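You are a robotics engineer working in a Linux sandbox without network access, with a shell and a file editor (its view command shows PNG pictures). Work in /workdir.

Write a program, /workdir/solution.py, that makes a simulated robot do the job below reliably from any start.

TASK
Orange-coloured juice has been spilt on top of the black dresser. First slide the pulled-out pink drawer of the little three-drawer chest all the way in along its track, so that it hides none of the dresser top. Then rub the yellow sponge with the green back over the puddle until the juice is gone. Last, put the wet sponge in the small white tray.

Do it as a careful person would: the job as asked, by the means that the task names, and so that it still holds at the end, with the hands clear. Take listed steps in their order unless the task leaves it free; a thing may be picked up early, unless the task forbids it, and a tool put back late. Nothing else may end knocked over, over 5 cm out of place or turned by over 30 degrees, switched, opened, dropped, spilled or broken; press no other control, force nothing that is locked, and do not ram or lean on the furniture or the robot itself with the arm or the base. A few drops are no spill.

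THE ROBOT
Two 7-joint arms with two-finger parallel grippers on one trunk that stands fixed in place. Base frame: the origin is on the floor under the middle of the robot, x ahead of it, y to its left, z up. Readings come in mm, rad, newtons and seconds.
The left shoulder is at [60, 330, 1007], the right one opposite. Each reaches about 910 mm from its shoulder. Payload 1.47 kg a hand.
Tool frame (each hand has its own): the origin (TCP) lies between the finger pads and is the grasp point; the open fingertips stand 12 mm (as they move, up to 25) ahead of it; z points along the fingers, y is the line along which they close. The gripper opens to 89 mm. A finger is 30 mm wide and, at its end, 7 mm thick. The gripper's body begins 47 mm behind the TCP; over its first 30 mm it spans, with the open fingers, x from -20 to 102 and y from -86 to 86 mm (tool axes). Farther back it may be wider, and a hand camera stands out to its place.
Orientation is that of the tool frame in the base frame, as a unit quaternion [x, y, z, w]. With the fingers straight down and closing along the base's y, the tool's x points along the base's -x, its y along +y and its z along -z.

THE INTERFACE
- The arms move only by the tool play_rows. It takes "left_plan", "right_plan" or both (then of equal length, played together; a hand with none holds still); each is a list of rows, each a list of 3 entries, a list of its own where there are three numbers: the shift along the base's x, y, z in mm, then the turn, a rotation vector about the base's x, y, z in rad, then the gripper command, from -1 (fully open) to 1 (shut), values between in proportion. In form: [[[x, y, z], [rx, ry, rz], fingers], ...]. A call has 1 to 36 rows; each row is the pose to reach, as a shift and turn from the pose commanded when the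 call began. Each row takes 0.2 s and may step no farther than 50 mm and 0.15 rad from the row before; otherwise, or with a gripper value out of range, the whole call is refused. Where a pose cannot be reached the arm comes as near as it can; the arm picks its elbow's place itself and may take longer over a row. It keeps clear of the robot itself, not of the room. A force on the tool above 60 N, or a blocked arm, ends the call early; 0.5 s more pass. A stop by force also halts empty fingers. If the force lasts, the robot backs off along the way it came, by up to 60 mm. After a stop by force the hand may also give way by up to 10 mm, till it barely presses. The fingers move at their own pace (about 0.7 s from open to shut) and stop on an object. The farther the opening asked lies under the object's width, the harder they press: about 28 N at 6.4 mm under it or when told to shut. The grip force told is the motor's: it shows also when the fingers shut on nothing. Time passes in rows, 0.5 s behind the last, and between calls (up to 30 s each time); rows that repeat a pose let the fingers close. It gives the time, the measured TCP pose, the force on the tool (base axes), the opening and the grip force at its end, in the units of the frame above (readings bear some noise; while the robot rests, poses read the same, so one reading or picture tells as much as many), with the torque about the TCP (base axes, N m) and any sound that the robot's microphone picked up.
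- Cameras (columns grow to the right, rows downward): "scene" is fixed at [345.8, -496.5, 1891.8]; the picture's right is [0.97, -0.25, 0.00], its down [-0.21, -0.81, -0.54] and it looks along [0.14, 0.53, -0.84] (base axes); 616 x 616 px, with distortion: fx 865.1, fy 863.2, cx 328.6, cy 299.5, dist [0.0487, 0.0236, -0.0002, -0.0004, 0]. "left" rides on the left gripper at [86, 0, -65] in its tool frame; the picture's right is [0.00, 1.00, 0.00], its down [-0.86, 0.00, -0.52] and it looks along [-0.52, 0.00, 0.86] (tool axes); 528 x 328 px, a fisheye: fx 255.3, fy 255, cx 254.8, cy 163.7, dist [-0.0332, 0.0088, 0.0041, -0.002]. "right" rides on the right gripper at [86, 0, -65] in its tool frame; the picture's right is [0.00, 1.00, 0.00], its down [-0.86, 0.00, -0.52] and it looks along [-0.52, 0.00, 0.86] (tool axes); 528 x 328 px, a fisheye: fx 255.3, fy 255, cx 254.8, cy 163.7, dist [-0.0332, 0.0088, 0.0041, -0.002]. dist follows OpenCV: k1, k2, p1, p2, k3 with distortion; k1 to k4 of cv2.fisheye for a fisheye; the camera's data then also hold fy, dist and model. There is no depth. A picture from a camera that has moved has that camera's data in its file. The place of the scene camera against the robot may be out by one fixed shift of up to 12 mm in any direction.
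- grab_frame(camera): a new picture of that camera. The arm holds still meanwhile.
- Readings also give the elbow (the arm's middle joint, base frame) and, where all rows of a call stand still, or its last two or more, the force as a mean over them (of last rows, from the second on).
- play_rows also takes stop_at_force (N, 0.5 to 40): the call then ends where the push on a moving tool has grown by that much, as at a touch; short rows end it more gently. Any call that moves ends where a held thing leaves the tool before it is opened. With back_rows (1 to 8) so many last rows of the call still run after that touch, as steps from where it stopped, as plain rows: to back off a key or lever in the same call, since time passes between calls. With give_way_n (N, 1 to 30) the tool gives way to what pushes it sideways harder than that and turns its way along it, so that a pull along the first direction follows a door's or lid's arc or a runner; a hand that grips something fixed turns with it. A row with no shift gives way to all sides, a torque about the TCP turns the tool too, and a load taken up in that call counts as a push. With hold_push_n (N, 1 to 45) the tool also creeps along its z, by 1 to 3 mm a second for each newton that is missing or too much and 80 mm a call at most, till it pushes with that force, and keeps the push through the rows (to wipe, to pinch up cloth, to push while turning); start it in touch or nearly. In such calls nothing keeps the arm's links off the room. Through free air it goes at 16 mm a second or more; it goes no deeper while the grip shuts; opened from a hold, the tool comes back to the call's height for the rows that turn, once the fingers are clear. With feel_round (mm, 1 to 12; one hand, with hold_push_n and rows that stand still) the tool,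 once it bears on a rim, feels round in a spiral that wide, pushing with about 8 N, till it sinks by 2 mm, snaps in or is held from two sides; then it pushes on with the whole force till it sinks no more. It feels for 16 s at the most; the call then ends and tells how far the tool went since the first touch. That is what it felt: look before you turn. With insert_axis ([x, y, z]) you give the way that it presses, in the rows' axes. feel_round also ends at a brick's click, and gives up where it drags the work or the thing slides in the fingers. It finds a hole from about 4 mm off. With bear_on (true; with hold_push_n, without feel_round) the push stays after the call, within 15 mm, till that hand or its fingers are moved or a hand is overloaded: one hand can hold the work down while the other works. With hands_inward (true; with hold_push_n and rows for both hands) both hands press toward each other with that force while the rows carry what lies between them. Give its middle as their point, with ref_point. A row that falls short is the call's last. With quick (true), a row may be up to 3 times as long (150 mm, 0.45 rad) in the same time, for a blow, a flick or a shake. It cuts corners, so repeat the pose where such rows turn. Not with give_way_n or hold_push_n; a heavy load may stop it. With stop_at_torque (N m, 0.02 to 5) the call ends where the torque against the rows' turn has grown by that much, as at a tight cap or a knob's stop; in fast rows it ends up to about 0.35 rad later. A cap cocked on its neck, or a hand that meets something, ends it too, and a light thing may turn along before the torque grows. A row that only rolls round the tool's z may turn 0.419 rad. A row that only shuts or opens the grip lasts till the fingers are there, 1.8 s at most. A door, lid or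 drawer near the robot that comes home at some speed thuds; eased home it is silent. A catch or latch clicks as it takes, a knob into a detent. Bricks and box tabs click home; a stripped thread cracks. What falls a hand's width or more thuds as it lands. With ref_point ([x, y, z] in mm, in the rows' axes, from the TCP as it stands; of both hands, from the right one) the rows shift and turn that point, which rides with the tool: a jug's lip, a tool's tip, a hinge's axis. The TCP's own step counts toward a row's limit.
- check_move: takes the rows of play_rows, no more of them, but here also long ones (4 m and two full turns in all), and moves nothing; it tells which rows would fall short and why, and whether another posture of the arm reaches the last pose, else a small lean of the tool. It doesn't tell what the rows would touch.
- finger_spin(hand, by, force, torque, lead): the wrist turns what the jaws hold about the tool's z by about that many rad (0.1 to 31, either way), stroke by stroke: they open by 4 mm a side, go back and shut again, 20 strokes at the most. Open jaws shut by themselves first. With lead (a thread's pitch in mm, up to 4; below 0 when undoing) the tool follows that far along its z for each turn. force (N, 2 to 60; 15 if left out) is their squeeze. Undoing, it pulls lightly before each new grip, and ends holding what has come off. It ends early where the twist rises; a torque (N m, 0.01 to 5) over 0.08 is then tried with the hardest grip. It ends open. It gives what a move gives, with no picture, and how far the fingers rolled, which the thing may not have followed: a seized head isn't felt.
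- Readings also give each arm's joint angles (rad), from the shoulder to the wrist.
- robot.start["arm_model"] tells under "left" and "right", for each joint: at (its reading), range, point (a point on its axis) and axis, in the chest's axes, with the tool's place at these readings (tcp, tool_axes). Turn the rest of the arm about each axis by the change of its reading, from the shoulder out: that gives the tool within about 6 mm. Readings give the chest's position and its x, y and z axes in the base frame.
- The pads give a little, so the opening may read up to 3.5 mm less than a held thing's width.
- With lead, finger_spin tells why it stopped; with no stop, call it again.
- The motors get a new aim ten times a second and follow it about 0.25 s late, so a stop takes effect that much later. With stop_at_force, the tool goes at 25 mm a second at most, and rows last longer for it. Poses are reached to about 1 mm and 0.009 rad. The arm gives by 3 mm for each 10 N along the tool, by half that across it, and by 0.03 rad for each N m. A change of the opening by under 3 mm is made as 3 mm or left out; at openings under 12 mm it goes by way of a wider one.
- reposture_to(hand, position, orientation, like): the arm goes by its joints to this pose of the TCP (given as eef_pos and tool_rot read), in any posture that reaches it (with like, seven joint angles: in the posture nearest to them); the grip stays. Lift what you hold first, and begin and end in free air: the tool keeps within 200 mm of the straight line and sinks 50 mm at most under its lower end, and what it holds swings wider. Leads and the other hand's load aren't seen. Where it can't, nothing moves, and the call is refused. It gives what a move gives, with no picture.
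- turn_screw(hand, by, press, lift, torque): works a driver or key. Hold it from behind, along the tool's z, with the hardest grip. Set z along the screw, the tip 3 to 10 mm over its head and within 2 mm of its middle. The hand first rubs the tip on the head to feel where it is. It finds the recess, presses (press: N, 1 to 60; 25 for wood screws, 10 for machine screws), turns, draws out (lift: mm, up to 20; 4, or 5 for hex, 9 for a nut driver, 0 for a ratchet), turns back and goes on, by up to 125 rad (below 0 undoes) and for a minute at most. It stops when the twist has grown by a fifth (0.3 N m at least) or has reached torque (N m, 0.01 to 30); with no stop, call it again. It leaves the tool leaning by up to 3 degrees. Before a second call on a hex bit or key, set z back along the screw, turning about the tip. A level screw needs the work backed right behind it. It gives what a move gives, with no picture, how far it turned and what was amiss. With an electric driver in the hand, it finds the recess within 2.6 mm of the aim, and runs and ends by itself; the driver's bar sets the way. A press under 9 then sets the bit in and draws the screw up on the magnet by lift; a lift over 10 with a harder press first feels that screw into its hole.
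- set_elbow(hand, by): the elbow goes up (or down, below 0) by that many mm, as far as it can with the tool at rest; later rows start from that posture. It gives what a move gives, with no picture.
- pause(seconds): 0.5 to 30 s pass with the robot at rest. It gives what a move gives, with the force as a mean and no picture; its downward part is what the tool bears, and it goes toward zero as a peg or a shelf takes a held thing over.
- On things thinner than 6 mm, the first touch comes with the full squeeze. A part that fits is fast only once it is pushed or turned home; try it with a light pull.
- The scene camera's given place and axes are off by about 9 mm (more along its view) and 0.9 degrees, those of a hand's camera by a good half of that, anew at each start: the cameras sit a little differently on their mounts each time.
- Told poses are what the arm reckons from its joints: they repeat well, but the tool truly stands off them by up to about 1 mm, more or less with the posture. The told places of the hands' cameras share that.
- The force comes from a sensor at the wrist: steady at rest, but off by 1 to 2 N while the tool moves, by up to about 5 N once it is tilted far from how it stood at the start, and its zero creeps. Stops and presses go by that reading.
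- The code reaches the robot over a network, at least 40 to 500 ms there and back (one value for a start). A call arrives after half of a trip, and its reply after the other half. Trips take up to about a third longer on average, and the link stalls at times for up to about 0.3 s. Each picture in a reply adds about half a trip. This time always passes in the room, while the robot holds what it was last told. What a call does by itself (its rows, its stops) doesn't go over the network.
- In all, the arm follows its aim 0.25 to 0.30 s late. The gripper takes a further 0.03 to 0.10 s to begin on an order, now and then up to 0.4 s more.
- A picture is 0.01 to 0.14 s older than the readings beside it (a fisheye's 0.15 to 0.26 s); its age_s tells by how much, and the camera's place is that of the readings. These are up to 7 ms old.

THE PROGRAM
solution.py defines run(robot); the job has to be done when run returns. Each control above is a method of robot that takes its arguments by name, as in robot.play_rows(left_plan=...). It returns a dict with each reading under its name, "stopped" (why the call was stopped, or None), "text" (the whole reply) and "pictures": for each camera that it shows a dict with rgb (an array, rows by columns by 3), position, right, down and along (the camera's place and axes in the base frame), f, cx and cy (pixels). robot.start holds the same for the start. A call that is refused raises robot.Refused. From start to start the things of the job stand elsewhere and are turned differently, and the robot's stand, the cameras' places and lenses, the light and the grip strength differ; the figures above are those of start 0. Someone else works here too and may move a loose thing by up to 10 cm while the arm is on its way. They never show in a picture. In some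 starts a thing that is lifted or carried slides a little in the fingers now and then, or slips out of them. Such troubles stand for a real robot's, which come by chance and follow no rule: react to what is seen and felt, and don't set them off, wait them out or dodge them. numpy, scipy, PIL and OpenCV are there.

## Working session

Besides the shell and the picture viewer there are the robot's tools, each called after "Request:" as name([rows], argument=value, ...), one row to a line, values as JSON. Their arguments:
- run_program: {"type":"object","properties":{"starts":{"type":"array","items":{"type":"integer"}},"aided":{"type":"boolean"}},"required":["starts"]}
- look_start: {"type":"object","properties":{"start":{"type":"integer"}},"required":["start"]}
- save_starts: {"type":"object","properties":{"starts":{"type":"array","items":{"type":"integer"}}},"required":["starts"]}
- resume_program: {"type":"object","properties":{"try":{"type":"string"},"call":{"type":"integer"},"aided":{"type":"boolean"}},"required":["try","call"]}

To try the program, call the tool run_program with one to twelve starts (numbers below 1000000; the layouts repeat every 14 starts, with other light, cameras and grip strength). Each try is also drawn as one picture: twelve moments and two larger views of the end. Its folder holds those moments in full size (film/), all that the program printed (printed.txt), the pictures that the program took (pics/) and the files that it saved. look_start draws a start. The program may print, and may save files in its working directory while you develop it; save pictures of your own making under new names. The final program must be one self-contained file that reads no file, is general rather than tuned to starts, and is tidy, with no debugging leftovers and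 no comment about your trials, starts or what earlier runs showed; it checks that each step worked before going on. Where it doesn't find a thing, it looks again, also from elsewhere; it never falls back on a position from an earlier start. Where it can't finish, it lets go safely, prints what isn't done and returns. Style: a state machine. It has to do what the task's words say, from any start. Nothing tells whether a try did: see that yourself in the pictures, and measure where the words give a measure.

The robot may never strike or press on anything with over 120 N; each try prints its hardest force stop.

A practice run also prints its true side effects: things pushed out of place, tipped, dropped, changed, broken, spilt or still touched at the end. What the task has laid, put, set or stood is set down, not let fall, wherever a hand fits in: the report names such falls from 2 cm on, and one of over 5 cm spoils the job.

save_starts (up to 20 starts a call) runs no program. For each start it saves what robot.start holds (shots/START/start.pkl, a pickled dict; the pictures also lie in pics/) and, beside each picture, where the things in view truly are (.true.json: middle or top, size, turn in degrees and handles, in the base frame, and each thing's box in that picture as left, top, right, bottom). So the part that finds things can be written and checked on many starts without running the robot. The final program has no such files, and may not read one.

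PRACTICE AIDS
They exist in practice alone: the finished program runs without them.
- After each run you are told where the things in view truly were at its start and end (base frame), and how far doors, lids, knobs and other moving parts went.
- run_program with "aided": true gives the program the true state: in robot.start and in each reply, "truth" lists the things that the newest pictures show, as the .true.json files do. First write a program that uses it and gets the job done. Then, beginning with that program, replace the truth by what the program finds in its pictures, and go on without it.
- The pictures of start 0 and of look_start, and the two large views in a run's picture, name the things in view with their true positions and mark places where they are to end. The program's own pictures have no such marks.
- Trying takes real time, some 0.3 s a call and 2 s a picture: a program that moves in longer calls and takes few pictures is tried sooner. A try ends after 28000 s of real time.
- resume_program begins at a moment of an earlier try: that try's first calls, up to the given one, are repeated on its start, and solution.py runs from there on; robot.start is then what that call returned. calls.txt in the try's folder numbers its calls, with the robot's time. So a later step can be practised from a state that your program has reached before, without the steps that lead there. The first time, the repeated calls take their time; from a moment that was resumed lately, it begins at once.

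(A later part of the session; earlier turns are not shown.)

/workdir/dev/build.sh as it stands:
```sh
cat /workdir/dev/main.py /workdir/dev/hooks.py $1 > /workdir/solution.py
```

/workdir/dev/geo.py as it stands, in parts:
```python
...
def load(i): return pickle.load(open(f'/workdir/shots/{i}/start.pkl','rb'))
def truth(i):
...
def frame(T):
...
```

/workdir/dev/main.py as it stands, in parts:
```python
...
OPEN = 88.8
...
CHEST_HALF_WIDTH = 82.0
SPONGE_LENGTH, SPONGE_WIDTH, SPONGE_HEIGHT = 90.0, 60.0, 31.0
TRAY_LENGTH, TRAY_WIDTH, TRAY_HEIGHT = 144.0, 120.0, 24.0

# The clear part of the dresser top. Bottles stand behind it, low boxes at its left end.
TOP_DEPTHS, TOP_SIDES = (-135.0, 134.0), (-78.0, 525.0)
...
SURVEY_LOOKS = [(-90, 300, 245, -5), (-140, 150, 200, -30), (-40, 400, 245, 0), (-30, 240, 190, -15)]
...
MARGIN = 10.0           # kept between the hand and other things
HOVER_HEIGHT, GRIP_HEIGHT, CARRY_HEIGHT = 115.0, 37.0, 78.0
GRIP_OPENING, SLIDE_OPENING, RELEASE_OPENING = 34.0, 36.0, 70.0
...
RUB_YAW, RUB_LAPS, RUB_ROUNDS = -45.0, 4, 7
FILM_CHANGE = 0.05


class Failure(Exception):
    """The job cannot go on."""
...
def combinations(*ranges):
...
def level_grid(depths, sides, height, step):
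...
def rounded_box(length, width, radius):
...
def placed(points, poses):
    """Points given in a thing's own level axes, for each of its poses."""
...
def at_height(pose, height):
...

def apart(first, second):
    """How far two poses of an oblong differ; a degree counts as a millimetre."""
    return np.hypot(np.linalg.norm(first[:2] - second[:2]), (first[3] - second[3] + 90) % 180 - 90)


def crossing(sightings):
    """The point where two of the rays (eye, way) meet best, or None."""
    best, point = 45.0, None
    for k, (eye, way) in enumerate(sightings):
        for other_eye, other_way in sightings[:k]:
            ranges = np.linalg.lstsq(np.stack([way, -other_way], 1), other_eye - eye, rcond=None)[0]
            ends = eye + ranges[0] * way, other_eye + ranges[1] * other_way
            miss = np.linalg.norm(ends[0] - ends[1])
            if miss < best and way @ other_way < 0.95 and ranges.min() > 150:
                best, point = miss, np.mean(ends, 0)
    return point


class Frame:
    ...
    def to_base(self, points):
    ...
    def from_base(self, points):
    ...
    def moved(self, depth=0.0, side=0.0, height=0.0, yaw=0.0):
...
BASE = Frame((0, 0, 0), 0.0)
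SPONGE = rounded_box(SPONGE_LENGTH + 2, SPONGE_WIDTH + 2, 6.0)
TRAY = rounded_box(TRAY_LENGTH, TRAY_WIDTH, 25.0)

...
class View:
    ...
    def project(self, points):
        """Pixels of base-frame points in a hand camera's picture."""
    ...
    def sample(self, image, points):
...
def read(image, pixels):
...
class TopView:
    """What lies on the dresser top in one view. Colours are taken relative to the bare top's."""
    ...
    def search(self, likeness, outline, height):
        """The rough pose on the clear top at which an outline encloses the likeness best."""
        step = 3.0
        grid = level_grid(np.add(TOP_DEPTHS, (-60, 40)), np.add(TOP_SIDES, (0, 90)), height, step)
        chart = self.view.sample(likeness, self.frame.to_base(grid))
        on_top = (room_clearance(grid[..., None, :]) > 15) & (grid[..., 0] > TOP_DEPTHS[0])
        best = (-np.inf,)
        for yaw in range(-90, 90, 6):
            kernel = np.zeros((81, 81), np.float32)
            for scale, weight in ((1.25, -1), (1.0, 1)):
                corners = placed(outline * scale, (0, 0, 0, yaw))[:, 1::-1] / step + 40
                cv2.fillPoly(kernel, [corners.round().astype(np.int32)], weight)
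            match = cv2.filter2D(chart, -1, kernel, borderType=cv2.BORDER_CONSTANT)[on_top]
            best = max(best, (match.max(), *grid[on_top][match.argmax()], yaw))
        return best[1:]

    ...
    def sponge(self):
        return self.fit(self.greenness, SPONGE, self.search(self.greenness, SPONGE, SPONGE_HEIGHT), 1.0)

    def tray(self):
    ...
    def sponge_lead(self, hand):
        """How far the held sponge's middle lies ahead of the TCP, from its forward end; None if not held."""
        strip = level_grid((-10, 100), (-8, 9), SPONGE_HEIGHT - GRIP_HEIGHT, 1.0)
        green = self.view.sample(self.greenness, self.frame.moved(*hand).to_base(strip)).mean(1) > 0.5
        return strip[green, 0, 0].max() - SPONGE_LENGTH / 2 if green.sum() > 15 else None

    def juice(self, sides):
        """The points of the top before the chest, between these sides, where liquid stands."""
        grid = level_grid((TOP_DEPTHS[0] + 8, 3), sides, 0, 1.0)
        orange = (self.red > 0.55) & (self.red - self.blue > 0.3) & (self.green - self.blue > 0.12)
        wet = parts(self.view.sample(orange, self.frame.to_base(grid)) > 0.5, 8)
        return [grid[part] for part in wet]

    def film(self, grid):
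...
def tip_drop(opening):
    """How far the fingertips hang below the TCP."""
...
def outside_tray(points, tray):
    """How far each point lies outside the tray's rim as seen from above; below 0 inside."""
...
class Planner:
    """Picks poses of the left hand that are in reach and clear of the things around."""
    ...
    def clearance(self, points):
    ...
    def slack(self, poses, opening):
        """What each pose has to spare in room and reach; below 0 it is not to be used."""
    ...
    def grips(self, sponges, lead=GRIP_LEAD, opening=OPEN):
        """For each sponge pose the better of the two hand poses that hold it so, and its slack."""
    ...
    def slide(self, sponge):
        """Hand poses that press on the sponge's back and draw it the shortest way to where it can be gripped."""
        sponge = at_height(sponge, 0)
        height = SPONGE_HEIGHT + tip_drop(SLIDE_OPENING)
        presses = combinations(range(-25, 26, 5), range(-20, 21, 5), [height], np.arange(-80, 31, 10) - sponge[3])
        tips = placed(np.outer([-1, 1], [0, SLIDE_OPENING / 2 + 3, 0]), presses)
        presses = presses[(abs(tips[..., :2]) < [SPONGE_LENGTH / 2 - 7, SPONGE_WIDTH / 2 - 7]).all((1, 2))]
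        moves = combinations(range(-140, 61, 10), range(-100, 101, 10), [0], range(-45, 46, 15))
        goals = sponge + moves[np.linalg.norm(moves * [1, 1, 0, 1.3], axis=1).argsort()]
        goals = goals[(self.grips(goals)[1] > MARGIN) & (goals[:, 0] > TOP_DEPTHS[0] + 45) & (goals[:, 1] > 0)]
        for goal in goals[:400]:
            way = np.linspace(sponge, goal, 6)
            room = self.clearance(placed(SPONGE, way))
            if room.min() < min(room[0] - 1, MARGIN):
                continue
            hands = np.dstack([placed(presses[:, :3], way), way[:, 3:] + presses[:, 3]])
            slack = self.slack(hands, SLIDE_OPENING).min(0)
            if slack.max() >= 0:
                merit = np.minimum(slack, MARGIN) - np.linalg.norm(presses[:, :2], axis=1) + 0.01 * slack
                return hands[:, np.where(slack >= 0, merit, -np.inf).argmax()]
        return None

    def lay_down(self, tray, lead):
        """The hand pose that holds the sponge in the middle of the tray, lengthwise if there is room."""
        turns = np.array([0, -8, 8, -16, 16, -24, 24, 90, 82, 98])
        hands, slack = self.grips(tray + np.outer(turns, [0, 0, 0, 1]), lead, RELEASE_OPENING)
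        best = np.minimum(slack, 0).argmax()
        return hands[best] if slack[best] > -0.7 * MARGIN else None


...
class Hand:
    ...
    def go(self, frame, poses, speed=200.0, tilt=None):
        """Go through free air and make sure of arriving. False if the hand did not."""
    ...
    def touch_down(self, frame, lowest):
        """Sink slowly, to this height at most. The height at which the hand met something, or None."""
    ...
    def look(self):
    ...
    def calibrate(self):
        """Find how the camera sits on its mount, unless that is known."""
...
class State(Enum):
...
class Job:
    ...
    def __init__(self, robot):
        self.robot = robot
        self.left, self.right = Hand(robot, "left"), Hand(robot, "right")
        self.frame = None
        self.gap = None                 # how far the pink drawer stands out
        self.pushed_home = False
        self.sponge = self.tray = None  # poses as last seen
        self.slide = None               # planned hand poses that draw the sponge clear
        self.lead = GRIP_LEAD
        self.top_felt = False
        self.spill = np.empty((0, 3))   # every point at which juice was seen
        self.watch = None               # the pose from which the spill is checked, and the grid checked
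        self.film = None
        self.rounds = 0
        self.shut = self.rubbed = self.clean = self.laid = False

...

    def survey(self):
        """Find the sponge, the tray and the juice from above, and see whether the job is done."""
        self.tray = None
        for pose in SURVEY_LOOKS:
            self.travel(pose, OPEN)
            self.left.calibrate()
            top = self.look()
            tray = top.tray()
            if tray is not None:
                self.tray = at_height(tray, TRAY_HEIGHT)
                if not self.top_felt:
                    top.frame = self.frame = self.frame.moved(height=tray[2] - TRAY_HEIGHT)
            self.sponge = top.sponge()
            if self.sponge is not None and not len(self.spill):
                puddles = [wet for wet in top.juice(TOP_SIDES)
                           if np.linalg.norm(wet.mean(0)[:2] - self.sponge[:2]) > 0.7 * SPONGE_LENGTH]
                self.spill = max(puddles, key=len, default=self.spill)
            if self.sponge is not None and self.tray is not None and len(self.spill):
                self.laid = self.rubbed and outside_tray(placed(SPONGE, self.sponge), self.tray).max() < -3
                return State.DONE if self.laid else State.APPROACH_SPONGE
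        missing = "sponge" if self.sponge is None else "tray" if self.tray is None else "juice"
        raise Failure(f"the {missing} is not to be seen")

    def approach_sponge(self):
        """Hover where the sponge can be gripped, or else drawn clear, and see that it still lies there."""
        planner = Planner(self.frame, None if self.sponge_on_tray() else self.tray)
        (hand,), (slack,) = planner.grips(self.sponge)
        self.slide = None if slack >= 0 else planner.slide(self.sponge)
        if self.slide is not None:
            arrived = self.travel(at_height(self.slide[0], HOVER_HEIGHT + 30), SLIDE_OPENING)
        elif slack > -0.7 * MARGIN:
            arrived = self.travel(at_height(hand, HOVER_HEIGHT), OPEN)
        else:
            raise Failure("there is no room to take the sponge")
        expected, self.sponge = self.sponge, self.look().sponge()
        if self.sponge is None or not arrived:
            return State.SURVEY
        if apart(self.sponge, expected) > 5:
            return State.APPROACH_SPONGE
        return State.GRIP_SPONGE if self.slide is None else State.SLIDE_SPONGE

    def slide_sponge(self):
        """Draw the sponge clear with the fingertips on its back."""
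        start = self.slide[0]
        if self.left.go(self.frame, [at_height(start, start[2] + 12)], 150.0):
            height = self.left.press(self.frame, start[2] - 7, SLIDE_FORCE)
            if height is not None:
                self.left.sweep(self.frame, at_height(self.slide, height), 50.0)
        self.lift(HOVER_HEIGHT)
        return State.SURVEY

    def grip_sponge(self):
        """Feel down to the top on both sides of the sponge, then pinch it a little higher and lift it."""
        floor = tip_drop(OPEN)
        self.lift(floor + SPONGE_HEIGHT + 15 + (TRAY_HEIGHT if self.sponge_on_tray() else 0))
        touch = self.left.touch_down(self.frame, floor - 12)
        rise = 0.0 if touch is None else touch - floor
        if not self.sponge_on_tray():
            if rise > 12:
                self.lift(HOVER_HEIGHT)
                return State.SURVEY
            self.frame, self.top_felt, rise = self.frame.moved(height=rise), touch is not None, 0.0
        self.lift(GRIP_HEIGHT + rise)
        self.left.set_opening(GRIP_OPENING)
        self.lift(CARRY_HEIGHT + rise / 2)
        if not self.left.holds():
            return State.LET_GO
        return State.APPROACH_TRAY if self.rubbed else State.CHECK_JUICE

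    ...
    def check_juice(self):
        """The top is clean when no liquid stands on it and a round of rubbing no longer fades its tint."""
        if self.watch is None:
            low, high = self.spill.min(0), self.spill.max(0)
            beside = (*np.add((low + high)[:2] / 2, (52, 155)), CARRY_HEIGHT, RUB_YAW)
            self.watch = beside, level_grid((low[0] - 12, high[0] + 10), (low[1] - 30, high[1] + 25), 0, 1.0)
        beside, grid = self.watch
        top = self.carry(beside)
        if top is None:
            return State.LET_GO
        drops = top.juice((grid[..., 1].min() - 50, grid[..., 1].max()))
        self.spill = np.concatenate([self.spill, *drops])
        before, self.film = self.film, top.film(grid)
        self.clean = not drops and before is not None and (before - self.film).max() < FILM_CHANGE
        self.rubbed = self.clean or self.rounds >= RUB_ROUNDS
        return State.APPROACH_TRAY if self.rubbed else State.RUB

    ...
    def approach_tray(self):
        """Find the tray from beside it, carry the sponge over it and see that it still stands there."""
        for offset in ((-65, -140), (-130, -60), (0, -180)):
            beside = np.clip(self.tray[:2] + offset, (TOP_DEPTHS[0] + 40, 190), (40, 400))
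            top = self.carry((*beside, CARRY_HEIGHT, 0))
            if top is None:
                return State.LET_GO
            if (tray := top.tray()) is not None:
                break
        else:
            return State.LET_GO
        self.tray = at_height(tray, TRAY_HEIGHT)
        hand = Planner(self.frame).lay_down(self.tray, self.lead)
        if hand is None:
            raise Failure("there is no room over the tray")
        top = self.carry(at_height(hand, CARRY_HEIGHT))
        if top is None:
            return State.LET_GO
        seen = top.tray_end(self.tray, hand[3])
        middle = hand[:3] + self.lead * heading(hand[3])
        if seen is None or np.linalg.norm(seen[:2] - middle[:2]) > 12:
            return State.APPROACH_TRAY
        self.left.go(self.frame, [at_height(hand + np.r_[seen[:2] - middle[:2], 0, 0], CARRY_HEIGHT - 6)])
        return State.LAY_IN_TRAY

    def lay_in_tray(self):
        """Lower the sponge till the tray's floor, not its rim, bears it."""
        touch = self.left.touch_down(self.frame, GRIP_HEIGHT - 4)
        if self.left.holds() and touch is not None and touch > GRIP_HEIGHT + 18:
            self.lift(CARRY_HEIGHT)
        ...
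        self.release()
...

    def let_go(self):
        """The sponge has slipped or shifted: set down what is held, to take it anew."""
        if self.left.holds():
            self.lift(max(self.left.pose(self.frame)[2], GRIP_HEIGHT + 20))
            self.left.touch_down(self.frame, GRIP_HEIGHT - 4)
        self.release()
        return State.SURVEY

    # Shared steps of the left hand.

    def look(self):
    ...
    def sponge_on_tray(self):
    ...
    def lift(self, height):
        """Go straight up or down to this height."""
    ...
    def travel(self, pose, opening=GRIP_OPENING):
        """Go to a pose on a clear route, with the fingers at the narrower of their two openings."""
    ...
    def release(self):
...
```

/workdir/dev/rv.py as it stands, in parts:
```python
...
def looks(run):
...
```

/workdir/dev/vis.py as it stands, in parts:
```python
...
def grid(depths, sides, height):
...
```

View /workdir/dev/m0.png

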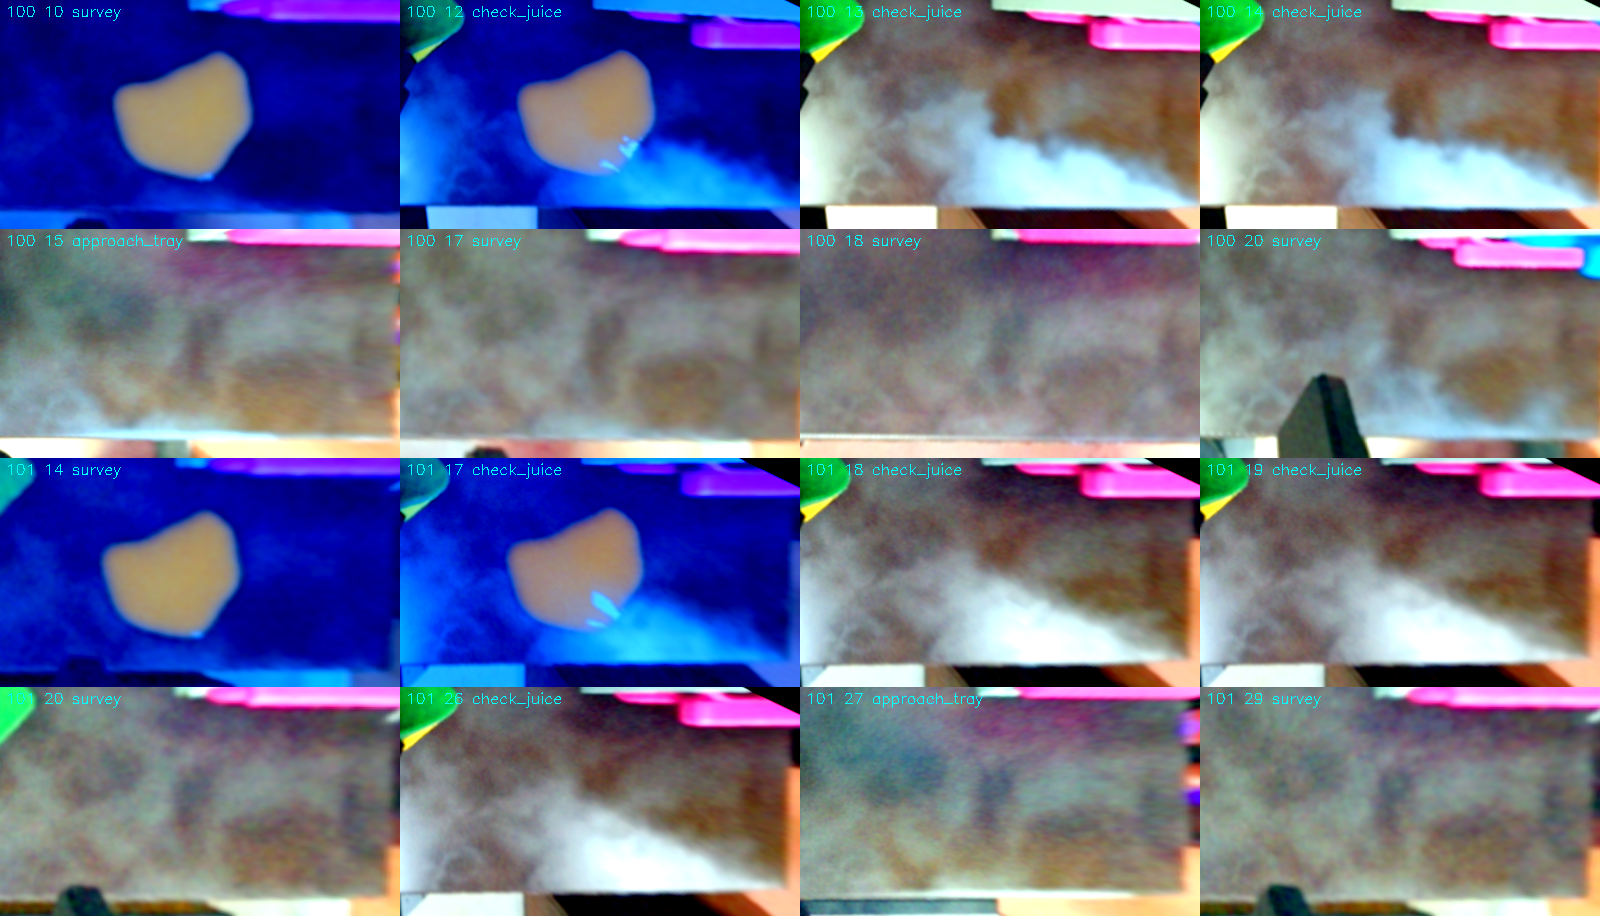

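```bash
cd /workdir && cp dev/main.py dev/main_013.py && python3 - <<'E'
p='dev/main.py'; s=open(p).read()
def rep(a,b,n=1):
    global s
    assert s.count(a)==n,(a,s.count(a)); s=s.replace(a,b)
rep("HOVER_HEIGHT, GRIP_HEIGHT, CARRY_HEIGHT = 115.0, 37.0, 78.0","HOVER_HEIGHT, GRIP_HEIGHT, CARRY_HEIGHT = 115.0, 37.0, 82.0\nSPONGE_DROP = 45.0      # from the TCP down to the underside of the held sponge")
rep("SPONGE_LENGTH, SPONGE_WIDTH, SPONGE_HEIGHT = 90.0, 60.0, 31.0\n","SPONGE_LENGTH, SPONGE_WIDTH, SPONGE_HEIGHT = 90.0, 60.0, 31.0\nPINCHED_LENGTH = 97.0\n")
rep("SPONGE = rounded_box(SPONGE_LENGTH + 2, SPONGE_WIDTH + 2, 6.0)\n","SPONGE = rounded_box(SPONGE_LENGTH + 3, SPONGE_WIDTH + 3, 6.0)\n")
rep("for scale, weight in ((1.25, -1), (1.0, 1)):","for scale, weight in ((1.2, -1), (1.0, 1), (0.75, 0)):")
rep('"""The rough pose on the clear top at which an outline encloses the likeness best."""','"""The rough pose on the clear top with most likeness just inside an outline and least just outside."""')
rep("self.search(self.greenness, SPONGE, SPONGE_HEIGHT), 1.0)","self.search(self.greenness, SPONGE, SPONGE_HEIGHT))")
rep('''        strip = level_grid((-10, 100), (-8, 9), SPONGE_HEIGHT - GRIP_HEIGHT, 1.0)
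        green = self.view.sample(self.greenness, self.frame.moved(*hand).to_base(strip)).mean(1) > 0.5
        return strip[green, 0, 0].max() - SPONGE_LENGTH / 2 if green.sum() > 15 else None
''','''        strip = level_grid((0, 110), (-12, 13), SPONGE_HEIGHT - GRIP_HEIGHT, 1.0)
        green = self.view.sample(self.green - (self.red + self.blue) / 2, self.frame.moved(*hand).to_base(strip))
        fall = -ndimage.gaussian_filter1d(green.mean(1), 1.5, order=1)
        return strip[fall.argmax(), 0, 0] - PINCHED_LENGTH / 2 if fall.max() > 0.03 else None
''')
rep("from its forward end; None if not held.","from its forward end; None if not seen.")
# planner
rep("presses = combinations(range(-25, 26, 5), range(-20, 21, 5), [height]","presses = combinations(range(-20, 21, 5), range(-12, 13, 4), [height]")
rep("[SPONGE_LENGTH / 2 - 7, SPONGE_WIDTH / 2 - 7]","[SPONGE_LENGTH / 2 - 12, SPONGE_WIDTH / 2 - 8]")
rep("goals = goals[(self.grips(goals)[1] > MARGIN) &","goals = goals[(self.grips(goals)[1] > MARGIN / 2) &")
open(p,'w').write(s)
E
python3 dev/t7.py; python3 - <<'E'
import sys; sys.path.insert(0,'/workdir/dev')
from geo import *
c=[]
for i in range(100):
    T=truth(i); p=load(i)['pictures']['scene']; P=np.array(T['sponge']['centre'],float); P[2]=frame(T)[0][2]+31
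    u,v=project(p,P).round().astype(int); c.append(p['rgb'][v,u])
c=np.array(c,float); print((c[:,1]>c[:,0]*1.1).sum(), np.flatnonzero(~(c[:,1]>c[:,0]*1.1)), c[~(c[:,1]>c[:,0]*1.1)])
E
```

```text
0 sp [ 30. 183.  31. -89.] slack 6  0.0s tray [-66. 382.  24. -60.] lay (-60, 0) rub reach 121
1 sp [ 77. 237.  31. -81.] slack -37 (array([ 77., 237.,  59., -50.]), array([-30.,   0.,   0.,  15.])) 0.1s tray [   7.  417.   24. -185.] lay (-5, 0) rub reach 102
2 sp [ 83. 382.  31. -89.] slack -47 (array([ 79., 382.,  59., -50.]), array([-19.,  -3.,   0.,  45.])) 0.0s tray [ -63.  415.   24. -106.] lay (74, 0) rub reach 109
3 sp [ 49. 252.  31. -54.] slack 19  0.0s tray [-61. 409.  24. -96.] lay (-96, 0) rub reach 38
4 sp [ 36. 162.  31.  -1.] slack -18 (array([ 36., 162.,  59., -40.]), array([-10.,   0.,   0., -15.])) 0.1s tray [ 19. 374.  24.  49.] lay (49, 0) rub reach 100
5 sp [ 52. 161.  31.  77.] slack -26 (array([ 52., 161.,  59., -50.]), array([-30.,   0.,   0.,  15.])) 0.1s tray [ -8. 414.  24.  11.] lay (11, 0) rub reach 145
6 sp [ 47. 221.  31. -12.] slack 18  0.0s tray [-55. 376.  24.  89.] lay (-91, 0) rub reach 120
7 sp [-85. 226.  31. -67.] slack 36  0.0s tray [ 52. 420.  24. -90.] lay (74, -16) rub reach 53
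8 sp [-17. 210.  31. -51.] slack 31  0.0s tray [-18. 403.  24.  -8.] lay (-8, 0) rub reach 115
9 sp [ 20. 227.  31.  32.] slack 21  0.0s tray [ 18. 396.  24.  32.] lay (32, 0) rub reach 151
10 sp [-96. 202.  31.  65.] slack 51  0.0s tray [  0. 414.  24.  82.] lay (-98, 0) rub reach 168
11 sp [-108.  209.   31.   88.] slack 54  0.0s tray [ 19. 414.  24. 175.] lay (-5, 0) rub reach 90
12 sp [ -0. 249.  31. -64.] slack 26  0.0s tray [ -9. 420.  24.  96.] lay (-84, 0) rub reach 76
13 sp [ 51. 237.  31.   4.] slack 27  0.0s tray [ 21. 458.  24.  -0.] lay (0, 0) rub reach 85
95 [  8.  -2. 114.] [13. 10. 11.] [-32. -25.  87.] [ 40.  32. 140.]
[[-53. 147.  37. -45.]
 [-53.  22.  37. -45.]
 [-87.  22.  37. -45.]
 [-87. 147.  37. -45.]
 [-53. 147.  37. -45.]]
100 [] []
```

```bash
cd /workdir && python3 - <<'E'
p='dev/main.py'; s=open(p).read()
def rep(a,b,n=1):
    global s
    assert s.count(a)==n,(a,s.count(a)); s=s.replace(a,b)
def between(a,b,new):
    global s
    i=s.index(a); j=s.index(b,i); s=s[:i]+new+s[j:]
between("    def survey(self):","    def slide_sponge(self):",'''    def survey(self):
        """Find the sponge, the tray and the juice from above, and see whether the job is done."""
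        sponge = tray = None
        for pose in SURVEY_LOOKS:
            self.travel(pose, OPEN)
            self.left.calibrate()
            top = self.look()
            if tray is None and (tray := top.tray()) is not None and not self.top_felt:
                top.frame = self.frame = self.frame.moved(height=tray[2] - TRAY_HEIGHT)
            if sponge is None:
                sponge = top.sponge()
            if not self.rounds:
                self.spill = max([self.spill, *top.juice(TOP_SIDES, LEAST_PUDDLE)], key=len)
            if sponge is not None and tray is not None and len(self.spill):
                self.sponge, self.tray = sponge, at_height(tray, TRAY_HEIGHT)
                self.laid = self.rubbed and outside_tray(placed(SPONGE, sponge), tray).max() < -3
                return State.DONE if self.laid else State.APPROACH_SPONGE
        missing = "sponge" if sponge is None else "tray" if tray is None else "juice"
        raise Failure(f"the {missing} is not to be seen")

    def approach_sponge(self):
        """Hover where the sponge can be gripped, or else drawn clear, and see that it still lies there."""
        planner = Planner(self.frame, None if self.sponge_on_tray() else self.tray)
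        self.plan, (slack,) = planner.grips(self.sponge)
        slide = None if slack > -0.2 * MARGIN else planner.slide(self.sponge)
        if slide is not None:
            self.plan = slide
            arrived = self.travel(at_height(slide[0], HOVER_HEIGHT + 30), SLIDE_OPENING)
        elif slack > -0.7 * MARGIN:
            arrived = self.travel(at_height(self.plan[0], HOVER_HEIGHT), OPEN)
        else:
            raise Failure("there is no room to take the sponge")
        seen = self.look().sponge()
        if seen is None or not arrived:
            return State.SURVEY
        shift, self.sponge = level_shift(self.sponge, seen), seen
        if np.linalg.norm(shift) > 6:
            return State.APPROACH_SPONGE
        self.plan += shift
        return State.GRIP_SPONGE if slide is None else State.SLIDE_SPONGE

''')
rep("start = self.slide[0]","start = self.plan[0]")
rep("at_height(self.slide, height)","at_height(self.plan, height)")
rep("self.slide = None               # planned hand poses that draw the sponge clear","self.plan = None                # the hand poses that grip the sponge or draw it clear")
between("def apart(first","def crossing(",'''def level_shift(first, second):
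    """The least level move from one pose of an oblong to another."""
    return np.r_[second[:2] - first[:2], 0, (second[3] - first[3] + 90) % 180 - 90]


''')
rep('''        self.lift(floor + SPONGE_HEIGHT + 15 + (TRAY_HEIGHT if self.sponge_on_tray() else 0))
        touch''','''        above = floor + SPONGE_HEIGHT + 15 + (TRAY_HEIGHT if self.sponge_on_tray() else 0)
        self.left.go(self.frame, at_height(self.plan, above), 120.0)
        touch''')
rep("def juice(self, sides):","def juice(self, sides, least_area):")
rep("> 0.5, 8)","> 0.5, least_area)")
rep("grid[..., 1].max()))\n","grid[..., 1].max()), LEAST_DROP)\n")
rep("FILM_CHANGE = 0.05\n","LEAST_PUDDLE, LEAST_DROP = 300, 8   # square mm\nFILM_CHANGE = 0.05\n")
rep("0, 0], CARRY_HEIGHT - 6)])","0, 0], CARRY_HEIGHT)])")
rep("touch > GRIP_HEIGHT + 18:","touch > SPONGE_DROP + 0.6 * TRAY_HEIGHT:")
between("    def let_go(self):","    # Shared steps",'''    def let_go(self):
        """The sponge has shifted or slipped out: open the hand low over a free spot, to take it anew."""
        self.lift(CARRY_HEIGHT)
        self.travel(Planner(self.frame, self.tray).free_spot(self.left.pose(self.frame)))
        self.left.touch_down(self.frame, GRIP_HEIGHT - 4)
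        self.release()
        return State.SURVEY

''')
rep('''    def lay_down(self, tray, lead):''','''    def free_spot(self, hand):
        """The hand pose nearest to this one under which the sponge can be set down and gripped again."""
        hands = combinations(range(-80, 41, 20), range(120, 401, 20), [hand[2]], range(-60, 61, 15))
        room = np.minimum(self.slack(at_height(hands, tip_drop(OPEN)), OPEN),
                          self.clearance(placed(SPONGE, at_height(hands, 0))) - MARGIN)
        return hands[(100 * np.minimum(room, 2 * MARGIN) - np.linalg.norm(hands - hand, axis=1)).argmax()]

    def lay_down(self, tray, lead):''')
open(p,'w').write(s)
E
python3 - <<'E'
import sys; sys.path.insert(0,'/workdir/dev')
from rv import *
for d in looks('013*'):
    if d['hand']!='left' or d['frame'] is None: continue
    F=d['frame']; t=TopView(d['view'],F); hand=np.append(F.from_base(d['aim'][:3]),d['aim'][3]-F.yaw)
    if d['state']=='survey': print(d['run'][9:],d['n'],'tray',t.tray(),'sp',t.sponge(),[len(w) for w in t.juice(TOP_SIDES,300)])
    elif d['state']=='approach_sponge': print(d['run'][9:],d['n'],'      hover',t.sponge())
    else: print(d['run'][9:],d['n'],'lead',t.sponge_lead(hand), t.tray() if d['state']=='approach_tray' else '')
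E
```

```text
100 6 tray [-54.4 415.5  18.   72. ] sp [ 88.9 379.5  31.  -89.5] [5489]
100 7       hover [ 91.1 379.9  31.  -90. ]
100 8 tray [-54.  415.5  24.   72. ] sp [ 82.5 377.6  31.  -52. ] [5709]
100 9       hover [ 82.1 374.2  31.  -51. ]
100 10 tray [-54.  415.1  24.   71.5] sp [ 73.9 378.8  31.  -40. ] [5738]
100 11       hover [ 73.9 376.1  31.  -40. ]
100 12 lead 8.5 
100 13 lead 8.5 
100 14 lead 8.5 
100 15 lead 8.5 [-54.8 414.8  22.5  72.5]
100 16 lead 9.5 [-56.6 415.1  22.5  73. ]
100 17 tray [-55.1 414.8  24.   72. ] sp [-57.8 412.5  31.   73.5] []
100 18 tray [-55.9 409.5  27.   73. ] sp [-57.8 411.4  31.   74. ] [1109]
100 19 tray [-55.5 415.5  22.5  72.5] sp [-58.9 412.1  31.   73. ] []
100 20 tray [-54.  412.9  24.8  72.5] sp [-57.  413.2  31.   76. ] []
101 6 tray [-59.2 417.4  25.5  83.5] sp [ 50.2 260.2  31.  -53. ] [323, 6020]
101 7       hover [ 52.5 255.4  31.  -53. ]
101 8       hover [ 52.9 256.1  31.  -53. ]
101 9 lead 5.5 
101 10 tray [-58.9 417.4  26.2  84.5] sp [ -7.5 247.1  31.  -45. ] [454, 6190]
101 11       hover [ -6.4 244.1  31.  -45. ]
101 12       hover [ -6.4 244.1  31.  -44.5]
101 13 lead 5.5 
101 14 tray [-58.9 416.6  27.   84. ] sp [ -6.4 247.1  31.  -44.5] [421, 6204]
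101 15       hover [ -5.6 243.4  31.  -45. ]
101 16       hover [ -4.9 244.1  31.  -45. ]
101 17 lead 6.5 
101 18 lead 6.5 
101 19 lead 6.5 
101 20 tray [-58.9 417.4  26.2  84. ] sp [ -7.1 247.5  31.  -44.5] [426]
101 21       hover [ -5.2 243.4  31.  -44.5]
101 22       hover [ -5.2 244.1  31.  -45. ]
101 23 lead 6.5 
101 24 tray [-58.9 417.   26.2  84. ] sp [ -7.5 248.6  31.  -45. ] [416]
101 25       hover [ -6.  244.9  31.  -45.5]
101 26 lead 10.5 
101 27 lead 10.5 [-58.5 415.1  25.5  84. ]
101 28 lead 9.5 [-58.1 412.1  21.8  84.5]
101 29 tray [-59.6 416.2  28.5  84. ] sp [-58.5 421.9  31.   84.5] [417, 317]
```

```bash
cd /workdir && python3 - <<'E'
p='dev/main.py'; s=open(p).read()
def rep(a,b,n=1):
    global s
    assert s.count(a)==n,(a,s.count(a)); s=s.replace(a,b)
rep("        return [grid[part] for part in wet]\n","        return [grid[part] for part in wet if not (part[0].any() or part[:, 0].any())]  # else it is the floor\n")
rep('"""The points of the top before the chest, between these sides, where liquid stands."""','"""The patches of liquid on the top before the chest, between these sides, each as its points."""')
open(p,'w').write(s)
E
sh dev/build.sh; cd /tmp && python3 -c "
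import sys; sys.path.insert(0,'/workdir'); import solution"
```

```text
(no output)
```

Request:
run_program(starts=[102,103,104,105,106,107,108,109,110,111,112,113])

```text
start 102: the program ran to its end; ended at 190 s after 78 calls; force stops 0; side effects: none; picture: runs/014_start102/film.png
truly, at the start (base frame, mm): pink mini drawer middle [637.0, -190.0, 895.0], slid to 98.9 (shut 0.0, open 120.0); sponge middle [677.0, -26.0, 885.0]; drip tray middle [647.0, 185.0, 881.0], turned 52.0 degrees; hair clip jaw middle [587.0, -193.0, 888.0], turned to -0.0 degrees (shut 0.0, open 24.0); hair clip middle [599.0, -191.0, 889.0], turned -79.0 degrees; hair clip jaw middle [723.0, -180.0, 1161.0], turned to -0.0 degrees (shut 0.0, open 24.0); hair clip middle [734.0, -178.0, 1161.0], turned -75.0 degrees; green mini drawer middle [736.0, -183.0, 1041.0], slid to 0.0 (shut 0.0, open 120.0); hairpin tin middle [751.0, -178.0, 1119.0], turned -90.0 degrees; receipt pad middle [752.0, -182.0, 1095.0], turned -79.0 degrees; hairpin tin lid middle [751.0, -178.0, 1148.0], turned to -0.0 degrees (shut 0.0, open 110.0); bangle middle [673.0, -188.0, 888.0], turned -87.0 degrees; blue mini drawer middle [736.0, -183.0, 968.0], slid to 0.0 (shut 0.0, open 120.0); mini drawer chest middle [753.0, -182.0, 981.0], turned -86.0 degrees; bangle middle [772.0, -181.0, 1036.0], turned -83.0 degrees; lashes box middle [528.0, 356.0, 889.0], turned 111.0 degrees
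truly, at the end (base frame, mm): pink mini drawer middle [748.0, -182.0, 895.0], slid to 0.0 (shut 0.0, open 120.0); sponge middle [646.0, 184.0, 889.0]; drip tray middle [647.0, 185.0, 881.0], turned 52.0 degrees; lashes box middle [528.0, 356.0, 889.0], turned 111.0 degrees; cold cream jar lid middle [604.0, 426.0, 921.0], turned -81.0 degrees; gold choker middle [514.0, 459.0, 873.0], turned -86.0 degrees; cold cream jar middle [604.0, 426.0, 896.0], turned -81.0 degrees; bead bracelet middle [513.0, 477.0, 883.0], turned -86.0 degrees; hair serum bottle cap middle [782.0, 225.0, 1040.0], turned -89.0 degrees; perfume bottle cap middle [711.0, 403.0, 984.0], turned -84.0 degrees; eyeshadow palette lid middle [588.0, 511.0, 914.0], turned to -0.0 degrees (shut 0.0, open 110.0); eyeshadow palette middle [589.0, 511.0, 905.0], turned -82.0 degrees; hair serum bottle middle [782.0, 225.0, 955.0], turned -89.0 degrees; perfume bottle middle [711.0, 403.0, 927.0], turned -84.0 degrees; eyeshadow palette lid middle [588.0, 513.0, 898.0], turned to -0.0 degrees (shut 0.0, open 110.0); lip gloss cap middle [529.0, 576.0, 949.0], turned -86.0 degrees
truly, parts that move: pink mini drawer slides from 0 (shut) to 120 (open) mm: 98.9 at the start, -0 to 98.9 on the way, 0 at the end; hair clip jaw turns from 0 (shut) to 24 (open) degrees: -0 at the start, -0 to -0 on the way, -0 at the end; hair clip jaw turns from 0 (shut) to 24 (open) degrees: -0 at the start, -0 to -0 on the way, -0 at the end; green mini drawer slides from 0 (shut) to 120 (open) mm: 0 at the start, 0 to 0 on the way, 0 at the end; hairpin tin lid turns from 0 (shut) to 110 (open) degrees: -0 at the start, -0 to -0 on the way, -0 at the end; blue mini drawer slides from 0 (shut) to 120 (open) mm: 0 at the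 start, 0 to 0 on the way, 0 at the end; hair clip jaw turns from 0 (shut) to 24 (open) degrees: -0 at the start, -0 to -0 on the way, -0 at the end; hair clip jaw turns from 0 (shut) to 24 (open) degrees: -0 at the start, -0 to -0 on the way, -0 at the end
fich@0 medr@7 pudr@13 chdr@26 pudr@28 chdr@40 su@46 apsp@49 slsp@52 su@64 apsp@69 grsp@72 chju@85 ru@87 chju@123(0.828) ru@125 chju@160(0.035) aptr@162 laintr@171 su@179 The job is done.

start 103: the program ran to its end; ended at 179 s after 75 calls; force stops 0; side effects: none; picture: runs/014_start103/film.png
truly, at the start (base frame, mm): pink mini drawer middle [570.0, -179.0, 897.0], slid to 114.3 (shut 0.0, open 120.0); sponge middle [643.0, -15.0, 886.0]; drip tray middle [570.0, 235.0, 882.0], turned 14.0 degrees; hair clip jaw middle [519.0, -182.0, 890.0], turned to -0.0 degrees (shut 0.0, open 24.0); hair clip middle [531.0, -180.0, 890.0], turned -80.0 degrees; hair clip jaw middle [670.0, -171.0, 1162.0], turned to -0.0 degrees (shut 0.0, open 24.0); hair clip middle [682.0, -169.0, 1162.0], turned -76.0 degrees; green mini drawer middle [684.0, -174.0, 1043.0], slid to 0.0 (shut 0.0, open 120.0); bangle middle [605.0, -178.0, 890.0], turned -88.0 degrees; hairpin tin middle [699.0, -169.0, 1120.0], turned -91.0 degrees; hairpin tin lid middle [699.0, -169.0, 1149.0], turned to -0.0 degrees (shut 0.0, open 110.0); receipt pad middle [700.0, -173.0, 1096.0], turned -80.0 degrees; blue mini drawer middle [684.0, -174.0, 970.0], slid to 0.0 (shut 0.0, open 120.0); mini drawer chest middle [701.0, -173.0, 982.0], turned -87.0 degrees; bangle middle [720.0, -172.0, 1038.0], turned -84.0 degrees; lashes box middle [485.0, 369.0, 882.0], turned -69.0 degrees
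truly, at the end (base frame, mm): pink mini drawer middle [685.0, -174.0, 897.0], slid to -0.0 (shut 0.0, open 120.0); sponge middle [568.0, 234.0, 890.0]; drip tray middle [570.0, 235.0, 882.0], turned 14.0 degrees; lashes box middle [485.0, 369.0, 882.0], turned -69.0 degrees; cold cream jar lid middle [562.0, 437.0, 923.0], turned -82.0 degrees; hair serum bottle cap middle [737.0, 234.0, 1041.0], turned -90.0 degrees; cold cream jar middle [562.0, 437.0, 898.0], turned -82.0 degrees; perfume bottle cap middle [668.0, 413.0, 985.0], turned -85.0 degrees; gold choker middle [472.0, 472.0, 875.0], turned -87.0 degrees; bead bracelet middle [471.0, 490.0, 885.0], turned -87.0 degrees; hair serum bottle middle [737.0, 234.0, 956.0], turned -90.0 degrees; night milk bottle cap middle [736.0, 342.0, 979.0], turned -86.0 degrees; musk box middle [748.0, 100.0, 966.0], turned -88.0 degrees; perfume bottle middle [668.0, 413.0, 928.0], turned -85.0 degrees; hair clip jaw middle [635.0, -176.0, 1036.0], turned to -0.0 degrees (shut 0.0, open 24.0); body lotion bottle cap middle [743.0, 8.0, 1018.0], turned -85.0 degrees
truly, parts that move: pink mini drawer slides from 0 (shut) to 120 (open) mm: 114.3 at the start, 0 to 114.3 on the way, -0 at the end; hair clip jaw turns from 0 (shut) to 24 (open) degrees: -0 at the start, -0 to -0 on the way, -0 at the end; hair clip jaw turns from 0 (shut) to 24 (open) degrees: -0 at the start, -0 to -0 on the way, -0 at the end; green mini drawer slides from 0 (shut) to 120 (open) mm: 0 at the start, 0 to 0 on the way, 0 at the end; hairpin tin lid turns from 0 (shut) to 110 (open) degrees: -0 at the start, -0 to -0 on the way, -0 at the end; blue mini drawer slides from 0 (shut) to 120 (open) mm: 0 at the start, 0 to 0 on the way, 0 at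 the end; hair clip jaw turns from 0 (shut) to 24 (open) degrees: -0 at the start, -0 to -0 on the way, -0 at the end; hair clip jaw turns from 0 (shut) to 24 (open) degrees: -0 at the start, -0 to -0 on the way, -0 at the end
fich@0 medr@7 pudr@12 chdr@26 pudr@28 chdr@40 su@45 apsp@48 slsp@51 su@61 apsp@65 grsp@69 chju@82 ru@84 chju@117(0.578) ru@119 chju@152(0.013) aptr@154 laintr@162 su@170 The job is done.

start 104: the program ran to its end; ended at 157 s after 63 calls; force stops 0; side effects: none; picture: runs/014_start104/film.png
truly, at the start (base frame, mm): pink mini drawer middle [589.0, -191.0, 896.0], slid to 118.9 (shut 0.0, open 120.0); sponge middle [656.0, 34.0, 886.0]; drip tray middle [545.0, 182.0, 882.0], turned 92.0 degrees; lashes box middle [500.0, 356.0, 899.0], turned -68.0 degrees; hair clip jaw middle [539.0, -194.0, 889.0], turned to -0.0 degrees (shut 0.0, open 24.0); hair clip middle [551.0, -193.0, 890.0], turned -79.0 degrees; hair clip jaw middle [694.0, -180.0, 1162.0], turned to -0.0 degrees (shut 0.0, open 24.0); hair clip middle [706.0, -178.0, 1162.0], turned -75.0 degrees; hair serum bottle cap middle [754.0, 225.0, 1041.0], turned -89.0 degrees; hairpin tin lid middle [723.0, -178.0, 1149.0], turned to -0.0 degrees (shut 0.0, open 110.0); green mini drawer middle [707.0, -184.0, 1042.0], slid to 0.0 (shut 0.0, open 120.0); cold cream jar lid middle [576.0, 426.0, 922.0], turned -81.0 degrees; hairpin tin middle [723.0, -178.0, 1120.0], turned -90.0 degrees; receipt pad middle [723.0, -182.0, 1096.0], turned -79.0 degrees; bangle middle [624.0, -189.0, 889.0], turned -87.0 degrees; body lotion bottle cap middle [764.0, 0.0, 1018.0], turned -84.0 degrees
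truly, at the end (base frame, mm): pink mini drawer middle [719.0, -183.0, 896.0], slid to 0.0 (shut 0.0, open 120.0); sponge middle [543.0, 182.0, 890.0]; drip tray middle [545.0, 182.0, 882.0], turned 92.0 degrees; lashes box middle [500.0, 356.0, 899.0], turned -68.0 degrees; cold cream jar lid middle [576.0, 426.0, 922.0], turned -81.0 degrees; cold cream jar middle [576.0, 426.0, 897.0], turned -81.0 degrees; gold choker middle [486.0, 459.0, 874.0], turned -86.0 degrees; hair serum bottle cap middle [754.0, 225.0, 1041.0], turned -89.0 degrees; bead bracelet middle [485.0, 477.0, 884.0], turned -86.0 degrees; perfume bottle cap middle [683.0, 403.0, 985.0], turned -84.0 degrees; hair serum bottle middle [754.0, 225.0, 956.0], turned -89.0 degrees; perfume bottle middle [683.0, 403.0, 928.0], turned -84.0 degrees; night milk bottle cap middle [752.0, 333.0, 979.0], turned -85.0 degrees; eyeshadow palette lid middle [560.0, 511.0, 915.0], turned to -0.0 degrees (shut 0.0, open 110.0); eyeshadow palette middle [561.0, 512.0, 906.0], turned -82.0 degrees; perfume bottle cap middle [694.0, 458.0, 989.0], turned -86.0 degrees
truly, parts that move: pink mini drawer slides from 0 (shut) to 120 (open) mm: 118.9 at the start, -0 to 118.9 on the way, 0 at the end; hair clip jaw turns from 0 (shut) to 24 (open) degrees: -0 at the start, -0 to -0 on the way, -0 at the end; hair clip jaw turns from 0 (shut) to 24 (open) degrees: -0 at the start, -0 to -0 on the way, -0 at the end; hairpin tin lid turns from 0 (shut) to 110 (open) degrees: -0 at the start, -0 to -0 on the way, -0 at the end; green mini drawer slides from 0 (shut) to 120 (open) mm: 0 at the start, 0 to 0 on the way, 0 at the end; blue mini drawer slides from 0 (shut) to 120 (open) mm: 0 at the start, 0 to 0 on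 the way, 0 at the end; hair clip jaw turns from 0 (shut) to 24 (open) degrees: -0 at the start, -0 to -0 on the way, -0 at the end; hair clip jaw turns from 0 (shut) to 24 (open) degrees: -0 at the start, -0 to -0 on the way, -0 at the end
fich@0 medr@7 pudr@12 chdr@25 pudr@27 chdr@38 su@44 apsp@46 grsp@49 chju@62 ru@64 chju@95(0.623) ru@97 chju@128(0.024) aptr@130 laintr@139 su@147 The job is done.

start 105: the program ran to its end; ended at 858 s after 471 calls; force stops 0; side effects: none; picture: runs/014_start105/film.png
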